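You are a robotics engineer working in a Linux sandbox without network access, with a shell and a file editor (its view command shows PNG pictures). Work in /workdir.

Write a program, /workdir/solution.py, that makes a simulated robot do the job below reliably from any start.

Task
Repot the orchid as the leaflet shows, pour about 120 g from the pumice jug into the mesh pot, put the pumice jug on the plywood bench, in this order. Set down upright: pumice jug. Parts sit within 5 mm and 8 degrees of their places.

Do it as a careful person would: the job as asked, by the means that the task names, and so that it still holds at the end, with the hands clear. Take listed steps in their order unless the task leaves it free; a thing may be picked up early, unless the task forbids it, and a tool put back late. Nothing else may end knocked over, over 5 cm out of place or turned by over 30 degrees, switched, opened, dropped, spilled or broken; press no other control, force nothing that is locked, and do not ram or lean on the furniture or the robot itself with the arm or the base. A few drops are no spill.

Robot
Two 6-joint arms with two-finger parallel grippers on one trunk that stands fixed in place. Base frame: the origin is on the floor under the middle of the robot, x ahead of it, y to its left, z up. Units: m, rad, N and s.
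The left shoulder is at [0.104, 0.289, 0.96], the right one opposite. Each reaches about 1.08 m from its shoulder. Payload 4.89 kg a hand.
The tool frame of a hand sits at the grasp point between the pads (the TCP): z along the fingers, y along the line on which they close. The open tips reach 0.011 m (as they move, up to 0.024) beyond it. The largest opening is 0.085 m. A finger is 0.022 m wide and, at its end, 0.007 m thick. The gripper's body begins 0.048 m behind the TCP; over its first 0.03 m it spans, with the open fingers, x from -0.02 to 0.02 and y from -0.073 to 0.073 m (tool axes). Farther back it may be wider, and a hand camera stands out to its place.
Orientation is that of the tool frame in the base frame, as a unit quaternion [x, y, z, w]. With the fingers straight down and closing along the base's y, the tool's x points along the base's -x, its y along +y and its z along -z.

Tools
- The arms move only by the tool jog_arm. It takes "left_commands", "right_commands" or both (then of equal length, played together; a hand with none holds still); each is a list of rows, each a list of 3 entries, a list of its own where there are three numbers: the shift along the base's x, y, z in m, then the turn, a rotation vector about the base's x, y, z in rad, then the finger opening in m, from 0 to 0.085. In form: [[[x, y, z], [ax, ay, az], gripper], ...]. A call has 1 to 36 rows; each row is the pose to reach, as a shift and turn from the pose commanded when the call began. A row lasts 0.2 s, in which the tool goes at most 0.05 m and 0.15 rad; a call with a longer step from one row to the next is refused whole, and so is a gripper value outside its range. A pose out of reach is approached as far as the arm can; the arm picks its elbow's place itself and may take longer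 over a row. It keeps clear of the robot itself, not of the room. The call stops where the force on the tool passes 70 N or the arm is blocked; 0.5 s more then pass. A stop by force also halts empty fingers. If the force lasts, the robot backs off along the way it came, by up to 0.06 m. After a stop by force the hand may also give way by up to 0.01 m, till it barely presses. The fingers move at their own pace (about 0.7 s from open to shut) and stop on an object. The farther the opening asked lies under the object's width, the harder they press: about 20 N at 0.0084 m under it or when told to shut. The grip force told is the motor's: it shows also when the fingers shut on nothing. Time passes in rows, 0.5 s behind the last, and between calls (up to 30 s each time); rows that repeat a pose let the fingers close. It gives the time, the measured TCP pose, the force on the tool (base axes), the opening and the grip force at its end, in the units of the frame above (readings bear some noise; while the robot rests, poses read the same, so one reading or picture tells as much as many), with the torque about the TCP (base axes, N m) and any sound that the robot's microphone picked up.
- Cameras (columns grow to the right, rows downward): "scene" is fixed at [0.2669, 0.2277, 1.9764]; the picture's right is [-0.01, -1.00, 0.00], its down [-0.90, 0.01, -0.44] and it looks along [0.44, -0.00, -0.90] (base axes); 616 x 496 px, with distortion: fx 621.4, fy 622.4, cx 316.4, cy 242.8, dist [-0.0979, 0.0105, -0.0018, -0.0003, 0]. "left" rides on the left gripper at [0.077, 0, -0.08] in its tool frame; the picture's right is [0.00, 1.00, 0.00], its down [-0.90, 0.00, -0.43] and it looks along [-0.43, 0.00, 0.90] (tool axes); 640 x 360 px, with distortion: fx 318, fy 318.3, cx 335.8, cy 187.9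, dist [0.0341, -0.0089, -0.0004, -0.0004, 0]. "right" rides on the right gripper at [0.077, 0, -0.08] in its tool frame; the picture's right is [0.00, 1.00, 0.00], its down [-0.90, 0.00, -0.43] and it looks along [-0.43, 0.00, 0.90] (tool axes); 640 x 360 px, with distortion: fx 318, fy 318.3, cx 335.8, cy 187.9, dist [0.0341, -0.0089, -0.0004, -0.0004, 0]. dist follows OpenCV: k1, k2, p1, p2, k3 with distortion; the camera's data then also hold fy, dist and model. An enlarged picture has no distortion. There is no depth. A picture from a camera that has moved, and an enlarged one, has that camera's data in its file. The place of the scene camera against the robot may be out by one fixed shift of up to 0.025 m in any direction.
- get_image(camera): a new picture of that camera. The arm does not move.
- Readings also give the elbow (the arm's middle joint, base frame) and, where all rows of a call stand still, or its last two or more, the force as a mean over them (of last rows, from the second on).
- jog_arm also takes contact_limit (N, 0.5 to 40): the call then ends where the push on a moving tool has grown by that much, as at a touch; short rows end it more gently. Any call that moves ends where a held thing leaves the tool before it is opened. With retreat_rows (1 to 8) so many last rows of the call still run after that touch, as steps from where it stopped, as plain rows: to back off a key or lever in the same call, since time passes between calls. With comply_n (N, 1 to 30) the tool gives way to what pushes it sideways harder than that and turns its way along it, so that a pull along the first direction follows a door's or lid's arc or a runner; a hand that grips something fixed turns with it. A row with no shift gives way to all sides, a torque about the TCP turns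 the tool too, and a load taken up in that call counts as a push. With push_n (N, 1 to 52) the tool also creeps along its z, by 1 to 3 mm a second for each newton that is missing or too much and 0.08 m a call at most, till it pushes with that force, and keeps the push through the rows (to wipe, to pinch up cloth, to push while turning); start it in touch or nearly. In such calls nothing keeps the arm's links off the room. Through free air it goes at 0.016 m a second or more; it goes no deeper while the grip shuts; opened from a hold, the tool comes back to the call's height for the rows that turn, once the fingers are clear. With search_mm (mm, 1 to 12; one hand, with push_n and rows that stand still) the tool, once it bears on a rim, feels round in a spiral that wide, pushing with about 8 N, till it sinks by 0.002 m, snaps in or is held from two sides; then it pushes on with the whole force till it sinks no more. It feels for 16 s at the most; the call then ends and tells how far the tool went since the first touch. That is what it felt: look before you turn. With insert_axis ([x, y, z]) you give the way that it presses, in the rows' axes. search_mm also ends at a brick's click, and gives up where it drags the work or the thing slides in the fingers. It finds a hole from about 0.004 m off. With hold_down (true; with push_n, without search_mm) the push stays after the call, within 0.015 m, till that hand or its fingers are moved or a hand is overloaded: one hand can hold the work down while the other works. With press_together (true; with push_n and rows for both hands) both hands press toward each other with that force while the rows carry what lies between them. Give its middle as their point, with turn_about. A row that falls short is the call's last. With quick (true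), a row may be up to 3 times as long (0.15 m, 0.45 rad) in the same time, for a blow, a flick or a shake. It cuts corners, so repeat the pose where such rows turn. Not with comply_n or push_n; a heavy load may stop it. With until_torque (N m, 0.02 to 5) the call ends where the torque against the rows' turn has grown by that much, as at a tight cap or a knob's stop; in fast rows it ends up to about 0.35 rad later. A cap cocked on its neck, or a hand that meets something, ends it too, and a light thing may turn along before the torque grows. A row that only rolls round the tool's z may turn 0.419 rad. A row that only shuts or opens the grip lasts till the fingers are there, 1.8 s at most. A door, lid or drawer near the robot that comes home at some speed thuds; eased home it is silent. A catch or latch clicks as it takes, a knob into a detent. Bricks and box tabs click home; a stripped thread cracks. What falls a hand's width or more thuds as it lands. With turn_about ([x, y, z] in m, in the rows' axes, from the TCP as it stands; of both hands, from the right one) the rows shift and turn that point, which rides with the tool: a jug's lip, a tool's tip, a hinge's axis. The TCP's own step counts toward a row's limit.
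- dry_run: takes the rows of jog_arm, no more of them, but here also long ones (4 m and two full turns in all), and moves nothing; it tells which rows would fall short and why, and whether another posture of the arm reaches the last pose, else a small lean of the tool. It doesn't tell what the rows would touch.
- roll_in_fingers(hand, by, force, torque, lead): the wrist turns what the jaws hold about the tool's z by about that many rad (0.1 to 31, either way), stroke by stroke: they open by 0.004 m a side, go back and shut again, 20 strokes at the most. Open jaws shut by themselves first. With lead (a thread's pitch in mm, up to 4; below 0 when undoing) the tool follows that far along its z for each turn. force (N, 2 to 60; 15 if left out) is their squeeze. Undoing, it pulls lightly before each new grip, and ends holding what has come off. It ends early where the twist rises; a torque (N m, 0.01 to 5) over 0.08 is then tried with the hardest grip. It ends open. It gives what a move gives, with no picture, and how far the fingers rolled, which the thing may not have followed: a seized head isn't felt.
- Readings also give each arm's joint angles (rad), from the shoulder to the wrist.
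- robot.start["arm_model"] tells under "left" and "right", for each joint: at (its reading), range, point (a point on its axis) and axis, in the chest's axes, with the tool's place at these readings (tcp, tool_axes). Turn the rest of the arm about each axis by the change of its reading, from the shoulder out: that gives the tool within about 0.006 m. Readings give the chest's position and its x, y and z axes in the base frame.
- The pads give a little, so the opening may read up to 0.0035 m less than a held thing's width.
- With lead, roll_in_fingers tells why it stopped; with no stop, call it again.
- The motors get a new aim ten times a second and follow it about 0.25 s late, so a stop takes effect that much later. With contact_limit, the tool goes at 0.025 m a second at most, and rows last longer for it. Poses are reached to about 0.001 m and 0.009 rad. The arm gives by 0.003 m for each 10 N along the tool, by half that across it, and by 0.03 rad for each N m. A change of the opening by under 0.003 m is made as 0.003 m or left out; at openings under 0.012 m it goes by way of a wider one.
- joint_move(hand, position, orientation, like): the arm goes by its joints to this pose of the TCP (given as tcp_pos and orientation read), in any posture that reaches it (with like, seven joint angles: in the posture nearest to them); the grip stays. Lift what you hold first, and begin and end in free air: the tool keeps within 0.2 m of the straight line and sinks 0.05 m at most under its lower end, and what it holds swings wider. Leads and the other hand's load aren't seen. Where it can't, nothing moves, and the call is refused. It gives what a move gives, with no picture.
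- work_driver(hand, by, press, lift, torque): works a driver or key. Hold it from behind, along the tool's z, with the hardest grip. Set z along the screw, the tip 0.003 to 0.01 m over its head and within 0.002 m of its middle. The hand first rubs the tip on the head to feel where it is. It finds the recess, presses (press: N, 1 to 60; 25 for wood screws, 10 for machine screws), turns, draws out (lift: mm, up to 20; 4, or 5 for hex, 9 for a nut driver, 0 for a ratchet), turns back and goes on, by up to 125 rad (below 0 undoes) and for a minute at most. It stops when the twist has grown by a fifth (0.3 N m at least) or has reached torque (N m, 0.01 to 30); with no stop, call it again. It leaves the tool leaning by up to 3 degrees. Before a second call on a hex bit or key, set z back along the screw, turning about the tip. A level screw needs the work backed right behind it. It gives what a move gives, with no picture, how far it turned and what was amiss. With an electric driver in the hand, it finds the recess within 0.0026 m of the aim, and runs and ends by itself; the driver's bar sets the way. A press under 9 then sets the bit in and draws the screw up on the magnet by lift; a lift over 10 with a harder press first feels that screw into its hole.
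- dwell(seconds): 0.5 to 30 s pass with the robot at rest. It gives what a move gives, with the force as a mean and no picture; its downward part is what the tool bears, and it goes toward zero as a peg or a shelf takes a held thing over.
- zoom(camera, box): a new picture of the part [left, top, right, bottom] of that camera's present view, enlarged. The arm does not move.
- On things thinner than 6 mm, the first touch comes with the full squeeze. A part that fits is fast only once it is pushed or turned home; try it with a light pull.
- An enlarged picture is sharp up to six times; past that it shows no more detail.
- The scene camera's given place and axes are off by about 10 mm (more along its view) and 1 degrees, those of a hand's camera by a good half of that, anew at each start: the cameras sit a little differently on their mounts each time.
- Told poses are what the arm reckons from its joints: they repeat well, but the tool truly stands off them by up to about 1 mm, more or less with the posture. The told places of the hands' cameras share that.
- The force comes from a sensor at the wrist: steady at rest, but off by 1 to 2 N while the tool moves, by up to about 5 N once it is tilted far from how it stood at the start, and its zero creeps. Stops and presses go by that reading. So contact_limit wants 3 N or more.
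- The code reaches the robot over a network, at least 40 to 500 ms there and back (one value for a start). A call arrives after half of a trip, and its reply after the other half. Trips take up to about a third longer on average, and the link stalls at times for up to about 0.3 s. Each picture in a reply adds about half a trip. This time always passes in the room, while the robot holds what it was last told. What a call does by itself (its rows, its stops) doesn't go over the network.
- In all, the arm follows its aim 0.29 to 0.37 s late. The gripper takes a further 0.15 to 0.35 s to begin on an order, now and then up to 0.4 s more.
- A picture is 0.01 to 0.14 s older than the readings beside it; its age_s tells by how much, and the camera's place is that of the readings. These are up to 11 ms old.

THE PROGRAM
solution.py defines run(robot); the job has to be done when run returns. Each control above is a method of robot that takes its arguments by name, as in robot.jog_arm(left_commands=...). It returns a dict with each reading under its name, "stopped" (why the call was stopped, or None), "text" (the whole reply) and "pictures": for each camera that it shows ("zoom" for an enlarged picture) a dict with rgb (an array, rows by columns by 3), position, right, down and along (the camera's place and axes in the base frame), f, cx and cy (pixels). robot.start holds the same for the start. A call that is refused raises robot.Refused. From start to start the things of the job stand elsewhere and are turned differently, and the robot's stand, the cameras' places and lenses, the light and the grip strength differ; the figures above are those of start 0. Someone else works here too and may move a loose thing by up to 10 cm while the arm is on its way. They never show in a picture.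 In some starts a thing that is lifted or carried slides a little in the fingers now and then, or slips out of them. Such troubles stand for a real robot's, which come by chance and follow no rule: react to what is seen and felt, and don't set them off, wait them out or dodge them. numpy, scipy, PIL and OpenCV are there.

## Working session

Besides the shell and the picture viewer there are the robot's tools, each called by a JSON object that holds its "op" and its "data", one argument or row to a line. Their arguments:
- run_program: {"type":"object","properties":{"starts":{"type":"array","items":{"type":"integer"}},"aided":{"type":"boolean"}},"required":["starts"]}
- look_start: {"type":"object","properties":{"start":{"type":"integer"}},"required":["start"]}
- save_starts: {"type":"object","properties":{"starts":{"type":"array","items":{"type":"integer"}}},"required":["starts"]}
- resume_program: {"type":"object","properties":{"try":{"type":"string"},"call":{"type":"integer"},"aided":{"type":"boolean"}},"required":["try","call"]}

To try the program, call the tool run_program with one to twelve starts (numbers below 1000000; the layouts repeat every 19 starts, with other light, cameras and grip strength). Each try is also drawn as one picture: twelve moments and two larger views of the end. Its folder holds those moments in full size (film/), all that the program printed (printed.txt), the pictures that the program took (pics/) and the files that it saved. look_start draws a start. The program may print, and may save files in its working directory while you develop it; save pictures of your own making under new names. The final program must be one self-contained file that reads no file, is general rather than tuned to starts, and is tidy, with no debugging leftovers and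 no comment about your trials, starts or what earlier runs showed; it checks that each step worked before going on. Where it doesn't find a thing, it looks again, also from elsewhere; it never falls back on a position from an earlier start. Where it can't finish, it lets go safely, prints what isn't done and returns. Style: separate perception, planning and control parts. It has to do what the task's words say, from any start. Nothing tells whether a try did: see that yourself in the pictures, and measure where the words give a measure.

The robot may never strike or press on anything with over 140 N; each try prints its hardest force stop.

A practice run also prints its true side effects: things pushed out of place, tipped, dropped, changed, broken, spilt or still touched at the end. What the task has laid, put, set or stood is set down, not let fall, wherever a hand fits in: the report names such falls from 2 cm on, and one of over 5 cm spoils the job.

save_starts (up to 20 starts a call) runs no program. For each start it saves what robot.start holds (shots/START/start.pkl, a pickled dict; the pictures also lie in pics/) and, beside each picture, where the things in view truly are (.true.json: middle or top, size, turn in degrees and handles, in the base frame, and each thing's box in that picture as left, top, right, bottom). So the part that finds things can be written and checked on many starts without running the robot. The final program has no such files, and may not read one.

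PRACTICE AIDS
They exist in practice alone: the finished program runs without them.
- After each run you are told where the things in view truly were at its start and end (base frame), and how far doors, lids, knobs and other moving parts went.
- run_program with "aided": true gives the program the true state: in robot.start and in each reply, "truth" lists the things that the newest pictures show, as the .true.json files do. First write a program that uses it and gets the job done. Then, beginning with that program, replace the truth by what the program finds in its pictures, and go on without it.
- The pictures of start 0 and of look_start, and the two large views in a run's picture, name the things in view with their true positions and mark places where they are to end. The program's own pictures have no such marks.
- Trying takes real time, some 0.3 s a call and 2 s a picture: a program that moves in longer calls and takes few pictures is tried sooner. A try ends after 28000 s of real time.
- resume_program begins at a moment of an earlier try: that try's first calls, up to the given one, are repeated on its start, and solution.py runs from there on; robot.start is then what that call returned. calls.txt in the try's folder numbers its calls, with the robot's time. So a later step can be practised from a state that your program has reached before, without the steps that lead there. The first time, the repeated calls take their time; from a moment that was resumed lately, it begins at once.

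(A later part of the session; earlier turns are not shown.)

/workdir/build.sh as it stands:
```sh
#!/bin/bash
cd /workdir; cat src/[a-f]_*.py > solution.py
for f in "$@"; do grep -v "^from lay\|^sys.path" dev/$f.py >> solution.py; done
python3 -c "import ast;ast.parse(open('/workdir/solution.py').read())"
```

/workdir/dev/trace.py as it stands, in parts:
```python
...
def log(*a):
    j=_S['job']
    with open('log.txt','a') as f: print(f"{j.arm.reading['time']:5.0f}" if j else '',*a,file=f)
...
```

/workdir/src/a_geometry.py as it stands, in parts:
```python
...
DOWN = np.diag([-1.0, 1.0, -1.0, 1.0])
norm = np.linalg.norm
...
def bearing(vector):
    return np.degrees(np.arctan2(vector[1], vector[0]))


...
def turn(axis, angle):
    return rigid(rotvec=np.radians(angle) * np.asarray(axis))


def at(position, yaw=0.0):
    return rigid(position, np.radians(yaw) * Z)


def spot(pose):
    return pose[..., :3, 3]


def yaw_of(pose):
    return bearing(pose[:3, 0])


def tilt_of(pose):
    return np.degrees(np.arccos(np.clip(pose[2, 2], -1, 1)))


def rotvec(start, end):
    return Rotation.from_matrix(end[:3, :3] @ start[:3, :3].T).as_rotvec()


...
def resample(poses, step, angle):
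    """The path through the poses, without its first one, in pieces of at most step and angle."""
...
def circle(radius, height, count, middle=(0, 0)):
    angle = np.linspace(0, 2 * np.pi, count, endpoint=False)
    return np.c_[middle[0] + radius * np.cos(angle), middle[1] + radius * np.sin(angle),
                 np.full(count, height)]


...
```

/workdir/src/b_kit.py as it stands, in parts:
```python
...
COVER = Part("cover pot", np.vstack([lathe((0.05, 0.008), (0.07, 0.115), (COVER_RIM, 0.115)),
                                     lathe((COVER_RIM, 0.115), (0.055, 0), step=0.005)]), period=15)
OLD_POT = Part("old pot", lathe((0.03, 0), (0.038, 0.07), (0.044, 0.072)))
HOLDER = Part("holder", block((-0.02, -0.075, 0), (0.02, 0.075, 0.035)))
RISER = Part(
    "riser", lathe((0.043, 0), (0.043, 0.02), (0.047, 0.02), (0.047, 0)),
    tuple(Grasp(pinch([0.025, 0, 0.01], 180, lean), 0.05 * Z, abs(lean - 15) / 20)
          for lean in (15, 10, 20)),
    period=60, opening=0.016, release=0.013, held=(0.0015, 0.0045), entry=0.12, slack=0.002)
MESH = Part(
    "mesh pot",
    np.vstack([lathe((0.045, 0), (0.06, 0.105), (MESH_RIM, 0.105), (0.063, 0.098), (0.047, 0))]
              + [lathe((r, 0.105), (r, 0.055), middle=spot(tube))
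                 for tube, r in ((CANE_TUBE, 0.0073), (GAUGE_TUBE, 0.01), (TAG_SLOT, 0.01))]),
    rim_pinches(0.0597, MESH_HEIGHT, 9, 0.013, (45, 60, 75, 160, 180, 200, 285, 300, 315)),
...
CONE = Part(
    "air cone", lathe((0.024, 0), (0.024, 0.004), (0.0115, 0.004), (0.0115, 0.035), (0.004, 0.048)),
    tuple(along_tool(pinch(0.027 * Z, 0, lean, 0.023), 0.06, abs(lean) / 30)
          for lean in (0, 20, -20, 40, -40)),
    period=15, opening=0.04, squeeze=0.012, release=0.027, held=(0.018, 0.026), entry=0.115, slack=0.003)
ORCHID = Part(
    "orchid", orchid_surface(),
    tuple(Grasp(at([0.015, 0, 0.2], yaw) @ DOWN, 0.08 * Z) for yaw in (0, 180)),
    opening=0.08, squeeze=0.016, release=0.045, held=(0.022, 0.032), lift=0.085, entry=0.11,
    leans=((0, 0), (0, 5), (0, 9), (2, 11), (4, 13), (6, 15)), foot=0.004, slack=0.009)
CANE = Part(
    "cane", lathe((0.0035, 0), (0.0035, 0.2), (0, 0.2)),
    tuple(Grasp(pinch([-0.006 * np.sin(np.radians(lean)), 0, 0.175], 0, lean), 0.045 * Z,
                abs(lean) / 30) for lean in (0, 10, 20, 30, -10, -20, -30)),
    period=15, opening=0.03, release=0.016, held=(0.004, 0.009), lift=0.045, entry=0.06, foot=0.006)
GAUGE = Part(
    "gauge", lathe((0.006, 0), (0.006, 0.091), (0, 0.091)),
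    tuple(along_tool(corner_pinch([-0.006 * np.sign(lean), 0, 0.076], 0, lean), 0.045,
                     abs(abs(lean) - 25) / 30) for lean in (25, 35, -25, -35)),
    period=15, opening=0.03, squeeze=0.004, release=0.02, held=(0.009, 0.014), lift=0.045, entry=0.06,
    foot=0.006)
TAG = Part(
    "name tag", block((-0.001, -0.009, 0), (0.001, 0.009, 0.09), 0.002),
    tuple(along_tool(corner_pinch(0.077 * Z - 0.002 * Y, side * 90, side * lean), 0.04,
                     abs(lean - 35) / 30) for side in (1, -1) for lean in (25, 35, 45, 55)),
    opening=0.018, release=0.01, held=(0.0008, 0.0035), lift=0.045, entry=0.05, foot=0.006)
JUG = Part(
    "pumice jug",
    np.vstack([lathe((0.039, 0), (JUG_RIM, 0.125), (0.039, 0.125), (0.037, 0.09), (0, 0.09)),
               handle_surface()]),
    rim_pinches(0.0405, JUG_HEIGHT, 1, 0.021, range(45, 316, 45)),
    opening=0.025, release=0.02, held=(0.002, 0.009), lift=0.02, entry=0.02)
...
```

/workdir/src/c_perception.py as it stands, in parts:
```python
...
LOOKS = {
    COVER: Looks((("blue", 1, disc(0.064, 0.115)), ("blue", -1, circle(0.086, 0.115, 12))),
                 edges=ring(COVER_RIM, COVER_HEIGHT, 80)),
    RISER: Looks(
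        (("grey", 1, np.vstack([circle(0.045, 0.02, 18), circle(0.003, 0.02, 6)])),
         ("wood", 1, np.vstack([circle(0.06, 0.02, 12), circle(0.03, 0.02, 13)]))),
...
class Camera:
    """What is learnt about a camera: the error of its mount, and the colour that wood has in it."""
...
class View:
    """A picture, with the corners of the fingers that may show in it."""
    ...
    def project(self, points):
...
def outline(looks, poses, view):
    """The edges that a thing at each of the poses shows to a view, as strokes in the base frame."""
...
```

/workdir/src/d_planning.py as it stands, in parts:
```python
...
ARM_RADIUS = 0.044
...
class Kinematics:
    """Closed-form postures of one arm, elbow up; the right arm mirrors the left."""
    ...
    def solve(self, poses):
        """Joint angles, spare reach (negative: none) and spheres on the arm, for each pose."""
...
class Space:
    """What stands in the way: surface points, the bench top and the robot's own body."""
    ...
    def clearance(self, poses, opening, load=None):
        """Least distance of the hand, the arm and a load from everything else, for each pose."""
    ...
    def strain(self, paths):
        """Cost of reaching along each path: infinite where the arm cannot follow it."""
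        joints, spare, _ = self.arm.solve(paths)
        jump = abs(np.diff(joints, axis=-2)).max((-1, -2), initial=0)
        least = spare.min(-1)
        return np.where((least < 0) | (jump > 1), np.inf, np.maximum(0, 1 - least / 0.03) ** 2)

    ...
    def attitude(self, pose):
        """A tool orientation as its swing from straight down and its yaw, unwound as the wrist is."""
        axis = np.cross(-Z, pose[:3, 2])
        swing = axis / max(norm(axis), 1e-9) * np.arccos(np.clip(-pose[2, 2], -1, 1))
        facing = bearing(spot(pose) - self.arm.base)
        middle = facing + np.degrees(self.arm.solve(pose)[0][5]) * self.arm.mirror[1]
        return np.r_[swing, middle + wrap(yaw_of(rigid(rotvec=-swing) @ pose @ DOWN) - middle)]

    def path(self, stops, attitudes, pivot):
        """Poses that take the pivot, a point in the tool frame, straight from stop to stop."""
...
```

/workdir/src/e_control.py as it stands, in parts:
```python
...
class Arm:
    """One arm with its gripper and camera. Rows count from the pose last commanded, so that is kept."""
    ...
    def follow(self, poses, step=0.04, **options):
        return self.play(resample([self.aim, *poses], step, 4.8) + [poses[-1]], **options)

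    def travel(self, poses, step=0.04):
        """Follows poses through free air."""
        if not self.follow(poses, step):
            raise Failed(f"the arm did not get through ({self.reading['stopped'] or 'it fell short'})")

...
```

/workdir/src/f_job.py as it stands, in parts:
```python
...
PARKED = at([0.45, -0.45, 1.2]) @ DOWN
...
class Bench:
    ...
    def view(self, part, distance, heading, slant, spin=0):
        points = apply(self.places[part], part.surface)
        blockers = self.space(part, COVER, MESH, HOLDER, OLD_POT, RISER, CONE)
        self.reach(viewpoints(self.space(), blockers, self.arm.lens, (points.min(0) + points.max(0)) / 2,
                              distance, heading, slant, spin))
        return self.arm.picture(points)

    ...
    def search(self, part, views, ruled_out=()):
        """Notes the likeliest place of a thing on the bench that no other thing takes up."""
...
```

View /workdir/runs/034_start105/film.png

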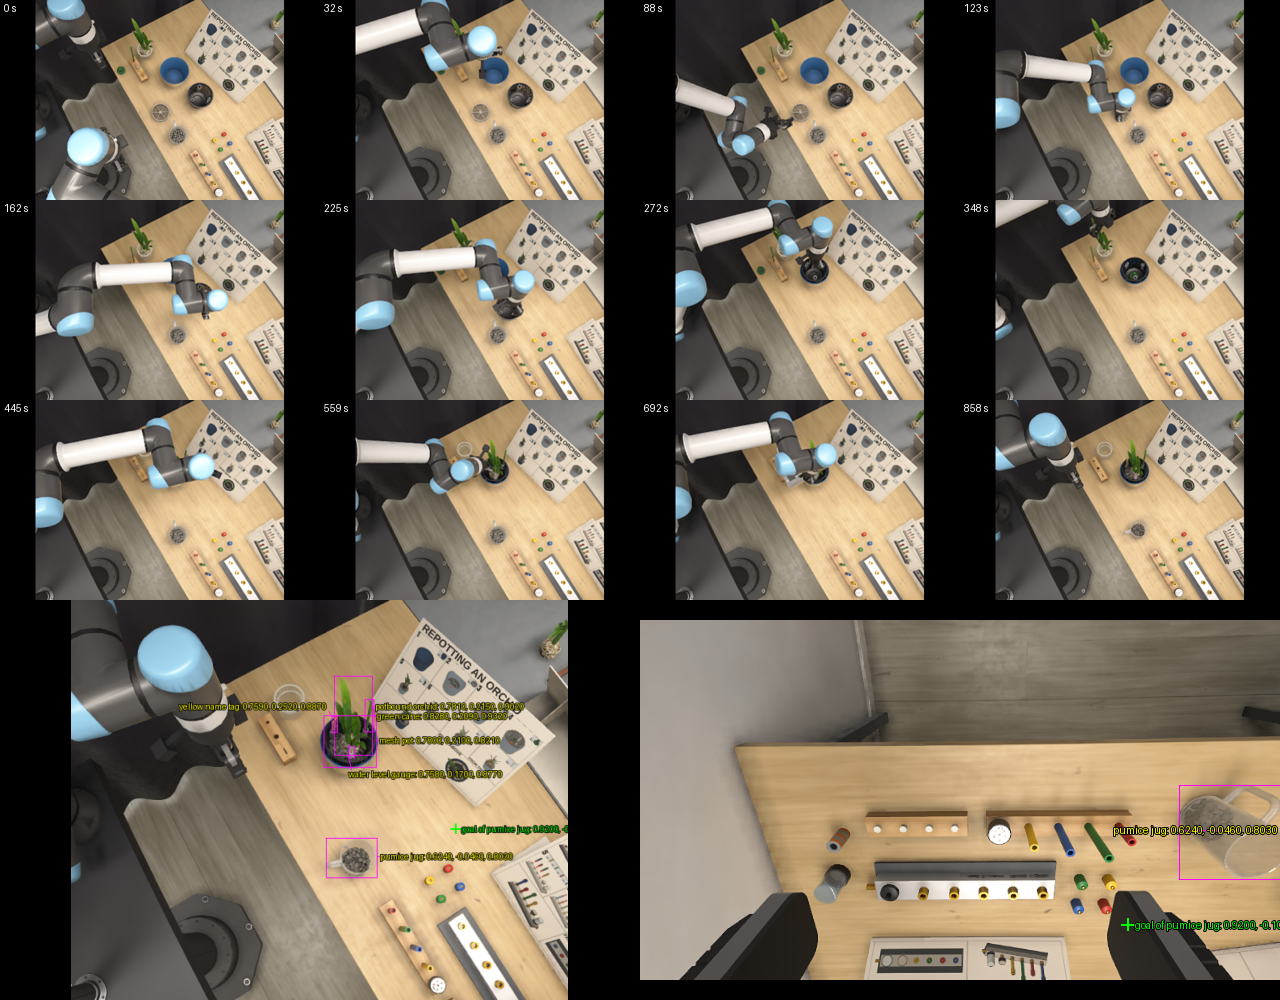

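```bash
cd /workdir && cat > dev/off.py <<'E'
import sys,glob,pickle,os,time
os.environ['OMP_NUM_THREADS']='1'
src=''.join(open(f).read() for f in sorted(glob.glob('/workdir/src/[a-f]_*.py')))
import types
mod=types.ModuleType('sol'); sys.modules['sol']=mod; exec(compile(src,'sol','exec'),mod.__dict__); mod.log=lambda *a:None
globals().update({k:v for k,v in mod.__dict__.items() if not k.startswith('__')})
np.set_printoptions(precision=1,suppress=True,linewidth=200)
PARTS={p.name:p for p in (COVER,OLD_POT,HOLDER,RISER,MESH,CONE,ORCHID,CANE,GAUGE,TAG,JUG)}
def load(f):
    d=pickle.load(open(glob.glob(f if f.startswith('/') else '/workdir/runs/'+f)[0],'rb')); cam=Camera()
    if d['kind']!='level': cam.mount=d['mount']; cam.wood=d['wood']
    vs=[]
    for v in d['views']:
        rgb=cv2.imdecode(v['png'],1); T=v['told']
        V=View(dict(rgb=rgb,position=T[:3,3],right=T[:3,0],down=T[:3,1],along=T[:3,2],f=v['focal'][0],fy=v['focal'][1],cx=v['centre'][0],cy=v['centre'][1],dist=v['lens']),cam,v['fingers']); V.rgb=rgb; vs.append(V)
    d['views']=vs; d['places']={PARTS[n]:P for n,P in d['places'].items()}; d['part']=PARTS.get(d['name']); return d
def draw(view,items,k=1):
    im=cv2.resize(view.rgb[...,::-1],None,fx=k,fy=k,interpolation=cv2.INTER_CUBIC).copy()
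    for looks,P,col in items:
        for x,y in view.project(outline(looks,P[None],view)[0][:,0]): cv2.circle(im,(int((x+.5)*k),int((y+.5)*k)),1,col,-1)
    return im
def fmt(P): return f"[{P[0,3]*1000:.1f} {P[1,3]*1000:.1f} {P[2,3]*1000:.1f}] yaw {yaw_of(P):.1f} tilt {tilt_of(P):.1f}"
E
cat > dev/t1.py <<'E'
from off import *
rows=[]
for f in sorted(glob.glob('/workdir/runs/034_start103/*look_cane*'))[1:4:2]:
    d=load(f); print(f,len(d['views']))
    rows.append(np.hstack([draw(v,[(LOOKS[CANE],d['places'][CANE],(0,0,255))]) for v in d['views'][-2:]]))
cv2.imwrite('/workdir/pics/t1.png',np.vstack(rows))
E
cd dev && python3 t1.py
```

```text
/workdir/runs/034_start103/d021_look_cane.pkl 2
/workdir/runs/034_start103/d024_look_cane.pkl 2
```

View /workdir/pics/t1.png

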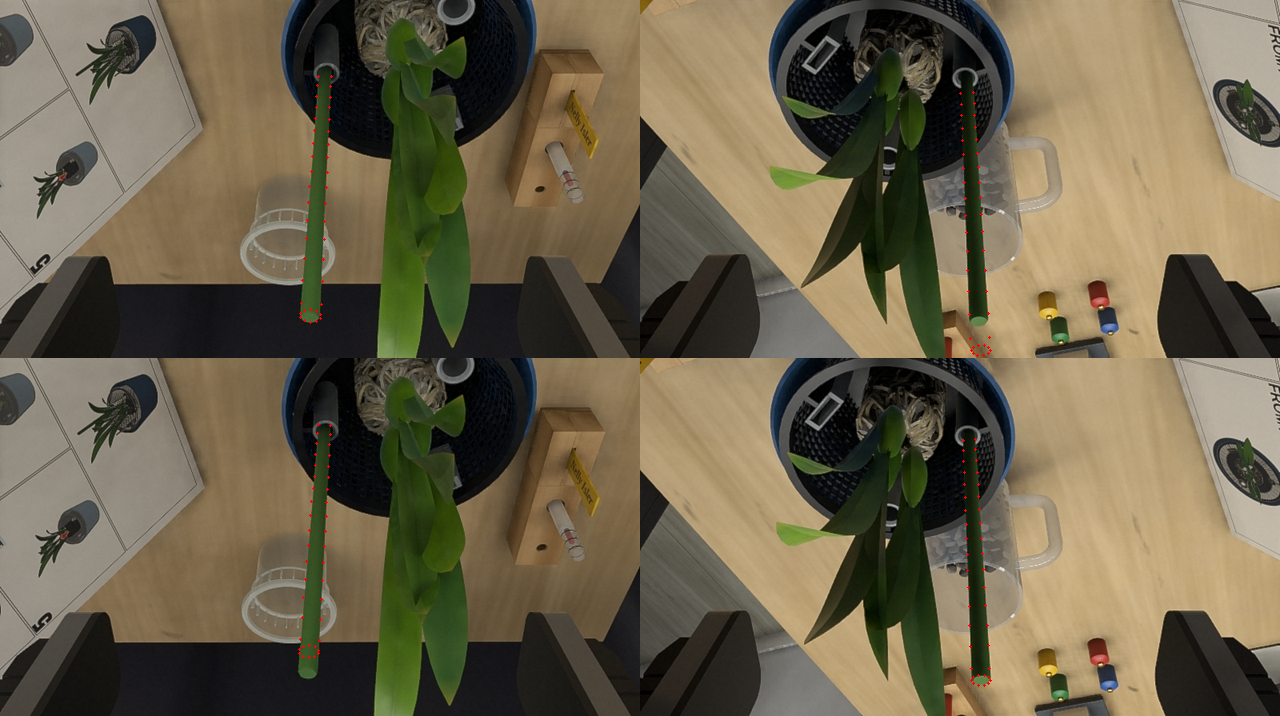

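```bash
cd /workdir && cat > dev/x_dry.py <<'E'

def run(robot):
    np.set_printoptions(precision=3,suppress=True,linewidth=200)
    Arm(robot,'right').follow([PARKED])
    arm=Arm(robot,'left')
    f=open('log.txt','w')
    arm.travel([at([0.55,0.15,1.05])@DOWN])
    n=0
    for (x,y),aside,dip in product(((0.563,0.042),(0.53,0.042),(0.6,0.042),(0.563,-0.06),(0.563,0.2),(0.52,0.3),(0.52,0.42)),(-40,-20,20,40),(20,0)):
        place=np.array([x,y,0.74]); jug=at(place,bearing(arm.kinematics.base-place)+aside)
        tool=jug@at([0.073,0,0.072],180)@turn(Y,dip-90)@DOWN@at(-0.045*Z)
        rows=[[(spot(p)-spot(arm.aim)).tolist(),rotvec(arm.aim,p).tolist(),0.04] for p in resample([arm.aim,at(0.15*Z)@tool,tool],0.1,25)]
        r=robot.dry_run(left_commands=rows)
        j,spare,balls=arm.kinematics.solve(tool)
        print((x,y),aside,dip,'spare %.3f'%spare,'r',np.round(norm(balls[:8,:2],axis=1).min(),3),j,len(rows),'|',r['text'][:260].replace('\n',' '),file=f)
    print({k:v for k,v in r.items() if k!='pictures'},file=f)
E
./build.sh x_dry
```

```text
(no output)
```

{"op": "run_program", "data": {
  "starts": [103],
  "aided": true
}}

```text
start 103: the program ran to its end; ended at 15 s after 58 calls; force stops 0; side effects: none; picture: runs/035_start103/film.png
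truly, at the start (base frame, m): pot riser middle [0.501, 0.01, 0.75], turned -35.0 degrees; mesh pot middle [0.708, -0.065, 0.793], turned 175.0 degrees; air cone middle [0.483, 0.226, 0.764], turned -15.0 degrees; potbound orchid middle [0.763, 0.454, 0.869], turned -80.0 degrees; green cane middle [0.538, 0.399, 0.846], turned -90.0 degrees; water level gauge middle [0.535, 0.351, 0.791], turned -90.0 degrees; yellow name tag middle [0.536, 0.301, 0.791], turned -90.0 degrees; pumice jug middle [0.694, 0.069, 0.803], turned -1.0 degrees; plywood bench top [0.76, -0.129, 0.74], turned -90.0 degrees
truly, at the end (base frame, m): pot riser middle [0.501, 0.01, 0.75], turned -35.0 degrees; mesh pot middle [0.708, -0.065, 0.793], turned 175.0 degrees; air cone middle [0.483, 0.226, 0.764], turned -15.0 degrees; potbound orchid middle [0.763, 0.454, 0.869], turned -80.0 degrees; green cane middle [0.538, 0.399, 0.846], turned -90.0 degrees; water level gauge middle [0.535, 0.351, 0.791], turned -90.0 degrees; yellow name tag middle [0.536, 0.301, 0.791], turned -90.0 degrees; pumice jug middle [0.694, 0.069, 0.803], turned -1.0 degrees; plywood bench top [0.76, -0.129, 0.74], turned -90.0 degrees; glazed cover pot middle [0.68, 0.211, 0.798], turned -90.0 degrees; yellow riser middle [0.55, -0.36, 0.792], turned -90.0 degrees; pressure gauge middle [0.55, -0.412, 0.771], turned -90.0 degrees; blue riser middle [0.55, -0.308, 0.799], turned -90.0 degrees; red riser middle [0.55, -0.204, 0.784], turned -90.0 degrees; green riser middle [0.55, -0.256, 0.807], turned -90.0 degrees
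```

```bash
cd /workdir/runs && cut -c1-330 035_start103/log.txt | head -60
```

```text
(0.563, 0.042) -40 20 spare -0.014 r 0.515 [-0.215  0.659  2.364  3.06   0.349 -1.532] 7 | every row is in reach
(0.563, 0.042) -40 0 spare -0.078 r 0.621 [-0.258  0.706  2.111  1.246  0.03  -3.142] 7 | every row is in reach
(0.563, 0.042) -20 20 spare 0.026 r 0.441 [-0.139  0.938  2.481  4.281  0.553 -0.631] 6 | every row is in reach
(0.563, 0.042) -20 0 spare -0.062 r 0.503 [-0.194  1.272  2.181  5.023  0.384 -0.   ] 7 | left hand would fall short: row 6, 7 (row 6: joint 4 at its end (1 is at the shoulder); short by 0.063 m and 0.017 rad; no clear posture reaches the last pose from here; it does with the tool turned by [0.0, 0.0, -0.262] rad about the base 
(0.563, 0.042) 20 20 spare 0.029 r 0.26 [0.59  0.973 2.391 4.572 1.847 0.103] 5 | left hand would fall short: row 5 (row 5: the arm would meet the robot's body; short by 0.027 m and 0.0 rad; no clear posture reaches the last pose from here; it does with the tool turned by [-0.087, 0.035, -0.244] rad about the base axes)
(0.563, 0.042) 20 0 spare -0.062 r 0.251 [0.607 1.272 2.181 5.023 1.882 0.   ] 6 | left hand would fall short: row 5, 6 (row 5: joint 4 at its end (1 is at the shoulder); short by 0.073 m and 0.0 rad; no clear posture reaches the last pose from here; it does with the tool turned by [-0.052, -0.175, -0.192] rad about the base axe
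(0.563, 0.042) 40 20 spare 0.061 r 0.195 [0.867 0.924 2.178 4.131 2.416 0.423] 5 | left hand would fall short: row 5 (row 5: the arm would meet the robot's body; short by 0.031 m and 0.0 rad; no clear posture reaches the last pose from here; it does with the tool turned by [-0.07, 0.175, -0.175] rad about the base axes)
(0.563, 0.042) 40 0 spare 0.001 r 0.185 [0.902 1.225 1.914 4.71  2.526 0.   ] 6 | left hand would fall short: row 4, 5, 6 (row 4: the arm would meet the robot's body; short by 0.006 m and 0.052 rad; no clear posture reaches the last pose from here; it does with the tool turned by [-0.035, 0.524, 0.0] rad about the base axes)
(0.53, 0.042) -40 20 spare -0.014 r 0.5 [-0.233  0.602  2.43   2.929  0.351 -1.681] 7 | every row is in reach
(0.53, 0.042) -40 0 spare -0.068 r 0.607 [-0.278  0.687  2.174  1.29   0.083 -3.142] 7 | left hand would fall short: row 5 (row 5: the arm can't take that pose from this posture; short by 0.005 m and 0.105 rad; another posture of the arm reaches the last pose)
(0.53, 0.042) -20 20 spare 0.017 r 0.423 [-0.173  0.96   2.561  4.306  0.504 -0.721] 6 | every row is in reach
(0.53, 0.042) -20 0 spare -0.078 r 0.49 [-0.234  1.298  2.235  5.104  0.31  -0.   ] 7 | left hand would fall short: row 6, 7 (row 6: joint 4 at its end (1 is at the shoulder); short by 0.068 m and 0.035 rad; another posture of the arm reaches the last pose)
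(0.53, 0.042) 20 20 spare 0.011 r 0.246 [0.617 0.998 2.452 4.658 1.842 0.101] 5 | left hand would fall short: row 5 (row 5: the arm would meet the robot's body; short by 0.042 m and 0.0 rad; no clear posture reaches the last pose from here; it does with the tool turned by [0.0, 0.192, -0.175] rad about the base axes)
(0.53, 0.042) 20 0 spare -0.078 r 0.237 [0.636 1.298 2.235 5.104 1.879 0.   ] 6 | left hand would fall short: row 4, 5, 6 (row 4: joint 4 at its end (1 is at the shoulder); short by 0.005 m and 0.052 rad; no clear posture reaches the last pose from here; it does with the tool turned by [0.122, 0.349, -0.367] rad about the base a
(0.53, 0.042) 40 20 spare 0.058 r 0.172 [0.915 0.922 2.24  4.182 2.429 0.434] 5 | left hand would fall short: row 5 (row 5: the arm would meet the robot's body; short by 0.04 m and 0.0 rad; no clear posture reaches the last pose from here; it does with the tool turned by [-0.07, 0.192, -0.175] rad about the base axes)
(0.53, 0.042) 40 0 spare -0.011 r 0.154 [0.952 1.226 1.972 4.769 2.544 0.   ] 6 | left hand would fall short: row 4, 5, 6 (row 4: the arm would meet the robot's body; short by 0.01 m and 0.087 rad; no clear posture reaches the last pose from here)
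(0.6, 0.042) -40 20 spare -0.013 r 0.535 [-0.196  0.717  2.281  3.178  0.355 -1.38 ] 6 | every row is in reach
(0.6, 0.042) -40 0 spare -0.079 r 0.639 [-0.236  1.227  1.845  4.643  0.026 -0.   ] 7 | every row is in reach
(0.6, 0.042) -20 20 spare 0.036 r 0.461 [-0.108  0.923  2.394  4.24   0.603 -0.557] 6 | every row is in reach
(0.6, 0.042) -20 0 spare -0.044 r 0.518 [-0.156  1.249  2.115  4.935  0.455 -0.   ] 7 | left hand would fall short: row 6, 7 (row 6: joint 4 at its end (1 is at the shoulder); short by 0.02 m and 0.017 rad; no clear posture reaches the last pose from here; it does with the tool turned by [0.0, 0.0, -0.262] rad about the base axe
(0.6, 0.042) 20 20 spare 0.047 r 0.28 [0.561 0.955 2.319 4.481 1.851 0.105] 5 | every row is in reach
(0.6, 0.042) 20 0 spare -0.044 r 0.272 [0.577 1.249 2.115 4.935 1.886 0.   ] 6 | left hand would fall short: row 5, 6 (row 5: joint 4 at its end (1 is at the shoulder); short by 0.037 m and 0.0 rad; no clear posture reaches the last pose from here; it does with the tool turned by [0.07, 0.244, 0.0] rad about the base axes)
(0.6, 0.042) 40 20 spare 0.064 r 0.226 [0.818 0.931 2.104 4.072 2.403 0.411] 5 | every row is in reach
(0.6, 0.042) 40 0 spare 0.014 r 0.222 [0.85  1.227 1.845 4.643 2.508 0.   ] 6 | left hand would fall short: row 5, 6 (row 5: the arm would meet the robot's body; short by 0.075 m and 0.0 rad; no clear posture reaches the last pose from here; it does with the tool turned by [-0.017, 0.192, -0.192] rad about the base axes)
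(0.563, -0.06) -40 20 spare -0.010 r 0.505 [ 0.012  0.776  2.175  3.274  0.369 -1.226] 7 | every row is in reach
(0.563, -0.06) -40 0 spare -0.067 r 0.602 [-0.025  1.236  1.755  4.562  0.085 -0.   ] 7 | every row is in reach
(0.563, -0.06) -20 20 spare 0.047 r 0.431 [ 0.108  0.917  2.29   4.183  0.657 -0.492] 6 | every row is in reach
(0.563, -0.06) -20 0 spare -0.024 r 0.481 [ 0.067  1.232  2.031  4.834  0.527 -0.   ] 7 | left hand would fall short: row 7 (row 7: joint 4 at its end (1 is at the shoulder); short by 0.038 m and 0.017 rad; no clear posture reaches the last pose from here; it does with the tool turned by [0.0, 0.0, -0.262] rad about the base axe
(0.563, -0.06) 20 20 spare 0.067 r 0.242 [0.717 0.946 2.228 4.38  1.856 0.107] 5 | every row is in reach
(0.563, -0.06) 20 0 spare -0.024 r 0.234 [0.732 1.232 2.031 4.834 1.889 0.   ] 6 | left hand would fall short: row 6 (row 6: joint 4 at its end (1 is at the shoulder); short by 0.051 m and 0.017 rad; no clear posture reaches the last pose from here; it does with the tool turned by [0.07, 0.175, -0.192] rad about the base axes)
(0.563, -0.06) 40 20 spare 0.066 r 0.189 [0.953 0.945 2.011 4.003 2.389 0.399] 5 | left hand would fall short: row 5 (row 5: the arm would meet the robot's body; short by 0.031 m and 0.0 rad; no clear posture reaches the last pose from here; it does with the tool turned by [-0.052, 0.192, -0.175] rad about the base axes)
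(0.563, -0.06) 40 0 spare 0.031 r 0.187 [0.983 1.236 1.755 4.562 2.49  0.   ] 6 | left hand would fall short: row 5, 6 (row 5: the arm would meet the robot's body; short by 0.004 m and 0.0 rad; no clear posture reaches the last pose from here; it does with the tool turned by [0.017, 0.367, -0.367] rad about the base axes)
(0.563, 0.2) -40 20 spare -0.007 r 0.555 [-0.623  0.468  2.539  2.589  0.384 -2.018] 6 | every row is in reach
(0.563, 0.2) -40 0 spare -0.041 r 0.66 [-0.673  0.655  2.299  1.383  0.213 -3.142] 7 | every row is in reach
(0.563, 0.2) -20 20 spare -0.005 r 0.446 [-0.616  1.038  2.753  4.276  0.397 -1.051] 6 | left hand would fall short: row 4, 5, 6 (row 4: the arm would meet the robot's body; short by 0.009 m and 0.087 rad; no clear posture reaches the last pose from here; it does with the tool turned by [-0.07, 0.07, -0.244] rad about the base a
(0.563, 0.2) -20 0 spare -0.115 r 0.541 [-0.697  1.379  2.338  5.287  0.112 -0.   ] 6 | left hand would fall short: row 4, 5, 6 (row 4: joint 4 at its end (1 is at the shoulder); short by 0.004 m and 0.052 rad; another posture of the arm reaches the last pose)
(0.563, 0.2) 20 20 spare -0.031 r 0.298 [0.337 1.088 2.572 4.869 1.828 0.096] 5 | left hand would fall short: row 5 (row 5: joint 4 at its end (1 is at the shoulder); short by 0.037 m and 0.0 rad; another posture of the arm reaches the last pose)
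(0.563, 0.2) 20 0 spare -0.115 r 0.29 [0.36  1.379 2.338 5.287 1.868 0.   ] 6 | left hand would fall short: row 4, 5, 6 (row 4: joint 4 at its end (1 is at the shoulder); short by 0.012 m and 0.122 rad; no clear posture reaches the last pose from here; it does with the tool turned by [0.017, 0.262, 0.0] rad about the base axes)
(0.563, 0.2) 40 20 spare 0.052 r 0.235 [0.688 0.931 2.363 4.29  2.461 0.466] 5 | left hand would fall short: row 5 (row 5: the arm would meet the robot's body; short by 0.027 m and 0.0 rad; no clear posture reaches the last pose from here; it does with the tool turned by [-0.105, 0.157, -0.175] rad about the base axes)
(0.563, 0.2) 40 0 spare -0.035 r 0.219 [0.732 1.241 2.08  4.892 2.588 0.   ] 6 | left hand would fall short: row 4, 5, 6 (row 4: the arm would meet the robot's body; short by 0.012 m and 0.14 rad; no clear posture reaches the last pose from here; it does with the tool turned by [-0.052, 0.175, -0.192] rad about the base axes)
(0.52, 0.3) -40 20 spare 0.018 r 0.585 [-0.999  0.302  2.636  2.14   0.512 -2.437] 6 | every row is in reach
(0.52, 0.3) -40 0 spare -0.027 r 0.67 [-1.057  0.631  2.449  1.509  0.44  -3.142] 7 | every row is in reach
(0.52, 0.3) -20 20 spare -0.047 r 0.451 [-1.164  0.794  3.046  3.346  0.399 -2.1  ] 6 | left hand would fall short: row 4, 5, 6 (row 4: the arm would meet the robot's body; short by 0.058 m and 0.297 rad; another posture of the arm reaches the last pose)
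(0.52, 0.3) -20 0 spare -0.027 r 0.547 [-1.29   0.767  2.819  2.014  0.324 -3.142] 6 | left hand would fall short: row 3, 4, 5, 6 (row 3: the arm would meet the robot's body; short by 0.032 m and 0.192 rad; no clear posture reaches the last pose from here; it does with the tool turned by [-0.105, -0.157, -0.192] rad about the ba
(0.52, 0.3) 20 20 spare -0.110 r 0.307 [0.141 1.341 2.712 5.266 1.791 0.082] 5 | left hand would fall short: row 3, 4, 5 (row 3: the arm would meet the robot's body; short by 0.03 m and 0.175 rad; another posture of the arm reaches the last pose)
(0.52, 0.3) 20 0 spare -0.173 r 0.3 [0.174 1.556 2.451 5.578 1.838 0.   ] 6 | left hand would fall short: row 4, 5, 6 (row 4: the arm can't take that pose from this posture; short by 0.036 m and 0.262 rad; no clear posture reaches the last pose from here; it does with the tool turned by [-0.017, 0.192, 0.192] rad about the base 
(0.52, 0.3) 40 20 spare 0.040 r 0.242 [0.605 0.979 2.517 4.437 2.522 0.536] 5 | left hand would fall short: row 5 (row 5: the arm would meet the robot's body; short by 0.034 m and 0.0 rad; no clear posture reaches the last pose from here; it does with the tool turned by [-0.087, -0.035, -0.244] rad about the base axes)
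(0.52, 0.3) 40 0 spare -0.069 r 0.224 [0.661 1.282 2.205 5.058 2.674 0.   ] 6 | left hand would fall short: row 4, 5, 6 (row 4: the arm would meet the robot's body; short by 0.026 m and 0.227 rad; no clear posture reaches the last pose from here; it does with the tool turned by [-0.087, 0.175, -0.192] rad about the base axes)
(0.52, 0.42) -40 20 spare 0.026 r 0.618 [-1.309  0.275  2.653  2.066  0.552 -2.51 ] 6 | every row is in reach
(0.52, 0.42) -40 0 spare -0.027 r 0.687 [-1.368  0.629  2.478  1.535  0.496 -3.142] 6 | every row is in reach
(0.52, 0.42) -20 20 spare -0.049 r 0.468 [-1.537  0.478  3.056  2.828  0.466 -2.333] 6 | left hand would fall short: row 3, 4, 5, 6 (row 3: the arm would meet the robot's body; short by 0.007 m and 0.035 rad; no clear posture reaches the last pose from here; it does with the tool turned by [0.0, 0.192, -0.175] rad about the base
(0.52, 0.42) -20 0 spare -0.027 r 0.528 [-1.676  0.83   2.859  2.118  0.454 -3.142] 6 | left hand would fall short: row 3, 4, 5, 6 (row 3: the arm would meet the robot's body; short by 0.055 m and 0.262 rad; no clear posture reaches the last pose from here; it does with the tool turned by [0.0, 0.0, -0.262] rad about the base ax
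(0.52, 0.42) 20 20 spare -0.132 r 0.338 [-0.128  1.423  2.736  5.373  1.778  0.076] 5 | left hand would fall short: row 3, 4, 5 (row 3: the arm would meet the robot's body; short by 0.049 m and 0.227 rad; no clear posture reaches the last pose from here; it does with the tool turned by [-0.087, 0.244, 0.0] rad about the base axe
(0.52, 0.42) 20 0 spare -0.186 r 0.333 [-0.093  1.605  2.47   5.646  1.826  0.   ] 6 | left hand would fall short: row 4, 5, 6 (row 4: the arm would meet the robot's body; short by 0.06 m and 0.332 rad; no clear posture reaches the last pose from here; it does with the tool turned by [-0.07, 0.175, 0.192] rad about the base axes
(0.52, 0.42) 40 20 spare 0.036 r 0.297 [0.371 0.995 2.547 4.466 2.538 0.557] 6 | left hand would fall short: row 6 (row 6: the arm would meet the robot's body; short by 0.046 m and 0.0 rad; no clear posture reaches the last pose from here; it does with the tool turned by [-0.07, -0.052, -0.244] rad about the base axes)
(0.52, 0.42) 40 0 spare -0.075 r 0.288 [0.429 1.294 2.227 5.091 2.697 0.   ] 6 | left hand would fall short: row 4, 5, 6 (row 4: the arm would meet the robot's body; short by 0.037 m and 0.262 rad; no clear posture reaches the last pose from here; it does with the tool turned by [-0.122, 0.14, -0.192] rad about the base axes)
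{'stopped': None, 'text': "left hand would fall short: row 4, 5, 6 (row 4: the arm would meet the robot's body; short by 0.037 m and 0.262 rad; no clear posture reaches the last pose from here; it does with the tool turned by [-0.122, 0.14, -0.192] rad about the base axes)", 'left hand would fall short': "row 4, 5, 6 (row 4: the
```

```bash
cd /workdir/dev && cat > t2.py <<'E'
from off import *
np.set_printoptions(precision=3,suppress=True,linewidth=200)
st=pickle.load(open('/workdir/shots/0/start.pkl','rb')); K=Kinematics(st,'left'); print(K.base,K.limits)
L=open('/workdir/runs/035_start103/log.txt').readlines()
rows=[]
for ((x,y),aside,dip),l in zip(product(((0.563,0.042),(0.53,0.042),(0.6,0.042),(0.563,-0.06),(0.563,0.2),(0.52,0.3),(0.52,0.42)),(-40,-20,20,40),(20,0)),L):
    place=np.array([x,y,0.74]); jug=at(place,bearing(K.base-place)+aside)
    tool=jug@at([0.073,0,0.072],180)@turn(Y,dip-90)@DOWN@at(-0.045*Z)
    j,sp,b=K.solve(tool)
    if sp<-0.012 or 'joint 4' in l: continue
    k=b[:,0].argmin() if 0 else b[:12,0].argmin()
    import re
    m=re.search(r'short by ([\d.]+)',l)
    rows.append((b[k,0],f"{'FAIL '+m.group(1) if m else 'ok        '} k{k} {b[k]} d_base {norm((b[:12]-K.base)[:,:2],axis=1).min():.3f} {j}"))
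for r in sorted(rows): print(r[1])
E
python3 t2.py
```

```text
[0.06 0.42 0.96] [[-2.967  2.967]
 [-1.658  1.955]
 [ 0.035  2.862]
 [-1.152  4.765]
 [-2.967  2.967]
 [-3.054  3.054]]
ok         k7 [0.092 0.617 0.986] d_base 0.162 [-1.31   0.274  2.653  2.066  0.552 -2.51 ]
FAIL 0.01 k0 [0.15  0.034 0.812] d_base 0.378 [0.952 1.226 1.972 4.769 2.544 0.   ]
FAIL 0.04 k3 [0.152 0.081 0.815] d_base 0.331 [0.915 0.921 2.24  4.182 2.429 0.434]
ok         k11 [0.152 0.564 1.15 ] d_base 0.171 [-1.     0.302  2.636  2.14   0.512 -2.437]
FAIL 0.009 k7 [0.154 0.511 0.864] d_base 0.131 [-0.617  1.037  2.753  4.275  0.397 -1.052]
FAIL 0.034 k3 [0.156 0.191 0.82 ] d_base 0.218 [0.605 0.979 2.517 4.437 2.522 0.536]
FAIL 0.042 k3 [0.173 0.175 0.805] d_base 0.239 [0.617 0.998 2.453 4.658 1.842 0.101]
FAIL 0.031 k3 [0.183 0.068 0.814] d_base 0.348 [0.867 0.923 2.178 4.131 2.416 0.423]
FAIL 0.006 k0 [0.184 0.022 0.812] d_base 0.400 [0.901 1.224 1.915 4.71  2.526 0.   ]
FAIL 0.004 k0 [ 0.184 -0.036  0.812] d_base 0.434 [0.983 1.235 1.756 4.562 2.49  0.   ]
FAIL 0.027 k3 [0.187 0.142 0.816] d_base 0.282 [0.688 0.93  2.364 4.29  2.461 0.466]
FAIL 0.031 k3 [0.189 0.008 0.813] d_base 0.385 [0.953 0.945 2.011 4.003 2.389 0.399]
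FAIL 0.046 k3 [0.195 0.224 0.821] d_base 0.205 [0.37  0.995 2.548 4.466 2.538 0.557]
FAIL 0.027 k3 [0.202 0.164 0.805] d_base 0.265 [0.589 0.973 2.391 4.572 1.846 0.103]
ok         k3 [0.219 0.104 0.806] d_base 0.333 [0.717 0.945 2.228 4.38  1.856 0.107]
ok         k3 [0.22  0.054 0.814] d_base 0.364 [0.818 0.93  2.104 4.073 2.403 0.411]
FAIL 0.075 k0 [0.221 0.009 0.812] d_base 0.415 [0.85  1.227 1.845 4.643 2.508 0.   ]
ok         k3 [0.235 0.152 0.806] d_base 0.296 [0.561 0.955 2.319 4.481 1.851 0.105]
ok         k11 [0.24  0.549 1.121] d_base 0.221 [-0.623  0.467  2.539  2.588  0.384 -2.018]
ok         k7 [0.256 0.475 0.84 ] d_base 0.204 [-0.173  0.96   2.562  4.305  0.504 -0.721]
ok         k7 [0.29  0.473 0.834] d_base 0.236 [-0.14   0.937  2.482  4.28   0.553 -0.631]
ok         k7 [0.327 0.469 0.83 ] d_base 0.271 [-0.109  0.922  2.394  4.24   0.603 -0.557]
ok         k3 [0.349 0.254 0.817] d_base 0.312 [ 0.108  0.916  2.291  4.183  0.656 -0.492]
ok         k11 [0.399 0.416 1.047] d_base 0.339 [ 0.012  0.776  2.175  3.274  0.369 -1.226]
```

```bash
cd /workdir && cat > dev/x_dry.py <<'E'

import pickle,re
def run(robot):
    Arm(robot,'right').follow([PARKED])
    arm=Arm(robot,'left'); K=arm.kinematics
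    arm.travel([at([0.6,0.2,1.1])@DOWN])
    sp=Space(K,np.array([0.3,0.9,0.3]),[np.zeros((1,3))]); rng=np.random.default_rng(0); out=[]
    while len(out)<500:
        tool=at(rng.uniform([0.35,-0.2,0.78],[0.8,0.55,1.15]),rng.uniform(-130,130))@turn(Y,-rng.uniform(0,90))@turn(Z,rng.choice([0,0,rng.uniform(-180,180)]))@DOWN
        j,spare,b=K.solve(tool)
        if spare<0 or sp.clearance(tool[None],0.04)[0]<0.0 or (b[:12,0].min()>0.27 and rng.random()>0.03): continue
        a=spot(arm.aim); c=spot(tool); first,last=sp.attitude(arm.aim),sp.attitude(tool)
        way=sp.path([a,c+(0.15,0,0.05),c],[first,last,last],np.zeros(3))
        if not np.isfinite(sp.strain(way)): continue
        poses=[*way[::max(1,len(way)//20)],tool]
        rows=[[(spot(p)-spot(arm.aim)).tolist(),rotvec(arm.aim,p).tolist(),0.04] for p in poses]
        try: r=robot.dry_run(left_commands=rows)
        except robot.Refused: continue
        out.append((np.array(poses),r['text']))
    pickle.dump(out,open('dry.pkl','wb'))
E
./build.sh x_dry
```

```text
(no output)
```

{"op": "run_program", "data": {
  "starts": [103],
  "aided": true
}}

```text
start 103: the program ran to its end; ended at 120 s after 639 calls; force stops 0; side effects: none; picture: runs/036_start103/film.png
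truly, at the start (base frame, m): pot riser middle [0.501, 0.01, 0.75], turned -35.0 degrees; mesh pot middle [0.708, -0.065, 0.793], turned 175.0 degrees; air cone middle [0.483, 0.226, 0.764], turned -15.0 degrees; potbound orchid middle [0.763, 0.454, 0.869], turned -80.0 degrees; green cane middle [0.538, 0.399, 0.846], turned -90.0 degrees; water level gauge middle [0.535, 0.351, 0.791], turned -90.0 degrees; yellow name tag middle [0.536, 0.301, 0.791], turned -90.0 degrees; pumice jug middle [0.694, 0.069, 0.803], turned -1.0 degrees; plywood bench top [0.76, -0.129, 0.74], turned -90.0 degrees
truly, at the end (base frame, m): pot riser middle [0.501, 0.01, 0.75], turned -35.0 degrees; mesh pot middle [0.708, -0.065, 0.793], turned 175.0 degrees; air cone middle [0.483, 0.226, 0.764], turned -15.0 degrees; potbound orchid middle [0.763, 0.454, 0.869], turned -80.0 degrees; green cane middle [0.538, 0.399, 0.846], turned -90.0 degrees; water level gauge middle [0.535, 0.351, 0.791], turned -90.0 degrees; yellow name tag middle [0.536, 0.301, 0.791], turned -90.0 degrees; pumice jug middle [0.694, 0.069, 0.803], turned -1.0 degrees; plywood bench top [0.76, -0.129, 0.74], turned -90.0 degrees; glazed cover pot middle [0.68, 0.211, 0.798], turned -90.0 degrees; yellow riser middle [0.55, -0.36, 0.792], turned -90.0 degrees; pressure gauge middle [0.55, -0.412, 0.771], turned -90.0 degrees; blue riser middle [0.55, -0.308, 0.799], turned -90.0 degrees; outgrown clear pot middle [0.764, 0.45, 0.776], turned -80.0 degrees; green riser middle [0.55, -0.256, 0.807], turned -90.0 degrees
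```

```bash
cd /workdir/dev && cat > t2.py <<'E'
from off import *
import re
np.set_printoptions(precision=3,suppress=True,linewidth=200)
st=pickle.load(open('/workdir/shots/0/start.pkl','rb')); K=Kinematics(st,'left')
D=pickle.load(open('/workdir/runs/036_start103/dry.pkl','rb'))
ok=[];bad=[]
for poses,t in D:
    m=re.search(r'\(row (\d+): ([^;]*); short by ([\d.]+) m and ([\d.]+)',t)
    if m: k=int(m.group(1))-1; ok+=list(poses[:k]); bad.append((poses[k],m.group(2),m.group(3),m.group(4)))
    else: ok+=list(poses)
ok=np.array(ok); print(len(ok),len(bad),Counter(b[1] for b in bad))
def gap(b,box):
    return (norm(np.maximum(np.c_[b[...,0].ravel(),abs(b[...,1].ravel()),b[...,2].ravel()]-box,0),axis=-1).reshape(b.shape[:-1])-ARM_RADIUS).min(-1)
B=K.solve(np.array([b[0] for b in bad]))[2]; O=K.solve(ok)[2]
for box in ((0.17,0.55,0.96),(0.18,0.5,0.93),(0.18,0.5,0.9),(0.175,0.45,0.9),(0.19,0.5,0.9)):
    print(box,'bad passing',(gap(B,box)>0.004).sum(),'ok rejected',(gap(O,box)<0.004).sum())
g=gap(B,(0.18,0.5,0.93))
for b,x,bb in zip(bad,g,B):
    if x>0.0: print(f'{x:.3f}',b[1][:30],b[2],b[3],K.solve(b[0])[0],bb[bb[:12,0].argmin()],bb[:12,0].argmin())
E
python3 t2.py
```

```text
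13757 23 Counter({"the arm would meet the robot's body": 23})
(0.17, 0.55, 0.96) bad passing 18 ok rejected 49
(0.18, 0.5, 0.93) bad passing 20 ok rejected 38
(0.18, 0.5, 0.9) bad passing 20 ok rejected 20
(0.175, 0.45, 0.9) bad passing 20 ok rejected 15
(0.19, 0.5, 0.9) bad passing 20 ok rejected 27
0.147 the arm would meet the robot's 0.005 0.0 [-0.941 -0.955  2.717  2.75   0.942 -0.37 ] [-0.017  0.315  1.163] 11
0.307 the arm would meet the robot's 0.003 0.105 [ 0.622  0.393  1.564  1.981  2.579 -2.44 ] [0.358 0.206 1.269] 11
0.316 the arm would meet the robot's 0.016 0.0 [0.642 0.09  1.771 2.    2.551 0.791] [0.26  0.271 1.32 ] 11
0.253 the arm would meet the robot's 0.007 0.07 [ 0.344 -0.032  2.094  2.656  2.587  0.9  ] [0.23  0.359 1.281] 11
0.158 the arm would meet the robot's 0.007 0.0 [-0.662 -1.042  2.699  2.473  0.727  0.87 ] [-0.056  0.33   1.155] 11
0.143 the arm would meet the robot's 0.016 0.0 [-0.914 -1.044  2.75   1.966  0.67  -1.244] [-0.031  0.302  1.144] 11
0.238 the arm would meet the robot's 0.008 0.0 [-0.947 -0.935  2.38   1.328  0.638 -0.113] [-0.012  0.32   1.24 ] 11
0.302 the arm would meet the robot's 0.019 0.14 [0.141 0.172 1.957 2.287 2.633 1.294] [0.317 0.383 1.262] 11
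0.022 the arm would meet the robot's 0.005 0.0 [-0.726  1.129  2.478  4.453  0.515 -1.168] [0.202 0.573 0.791] 7
0.254 the arm would meet the robot's 0.004 0.0 [-0.735 -0.889  2.277  1.779  1.163  0.495] [-0.024  0.344  1.268] 11
0.019 the arm would meet the robot's 0.008 0.0 [-0.849  0.943  2.57   4.411  0.472 -0.617] [0.178 0.585 0.844] 7
0.100 the arm would meet the robot's 0.016 0.0 [-0.522 -0.656  2.808  2.831  1.341 -0.275] [-0.005  0.383  1.176] 11
0.331 the arm would meet the robot's 0.012 0.017 [0.492 0.252 1.672 2.365 2.562 1.058] [0.336 0.272 1.295] 11
0.140 the arm would meet the robot's 0.008 0.0 [-0.663 -1.042  2.749  2.337  0.93  -1.174] [-0.057  0.329  1.144] 11
0.249 the arm would meet the robot's 0.006 0.017 [0.789 0.666 1.342 1.682 2.587 1.208] [0.386 0.092 1.201] 11
0.223 the arm would meet the robot's 0.013 0.0 [-0.716 -0.98   2.456  2.148  1.364 -2.583] [-0.041  0.332  1.217] 11
0.084 the arm would meet the robot's 0.006 0.0 [-0.578 -0.404  2.794  3.433  0.714 -1.718] [0.046 0.411 1.19 ] 11
0.059 the arm would meet the robot's 0.013 0.0 [-1.07  -0.147  2.809  3.295  0.694 -1.814] [0.079 0.455 1.185] 11
0.152 the arm would meet the robot's 0.031 0.0 [-1.05  -1.17   2.59   2.027  0.6    0.845] [-0.026  0.27   1.159] 11
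0.237 the arm would meet the robot's 0.013 0.0 [-0.777 -0.937  2.329  1.805  0.897 -0.958] [-0.03   0.332  1.251] 11
```

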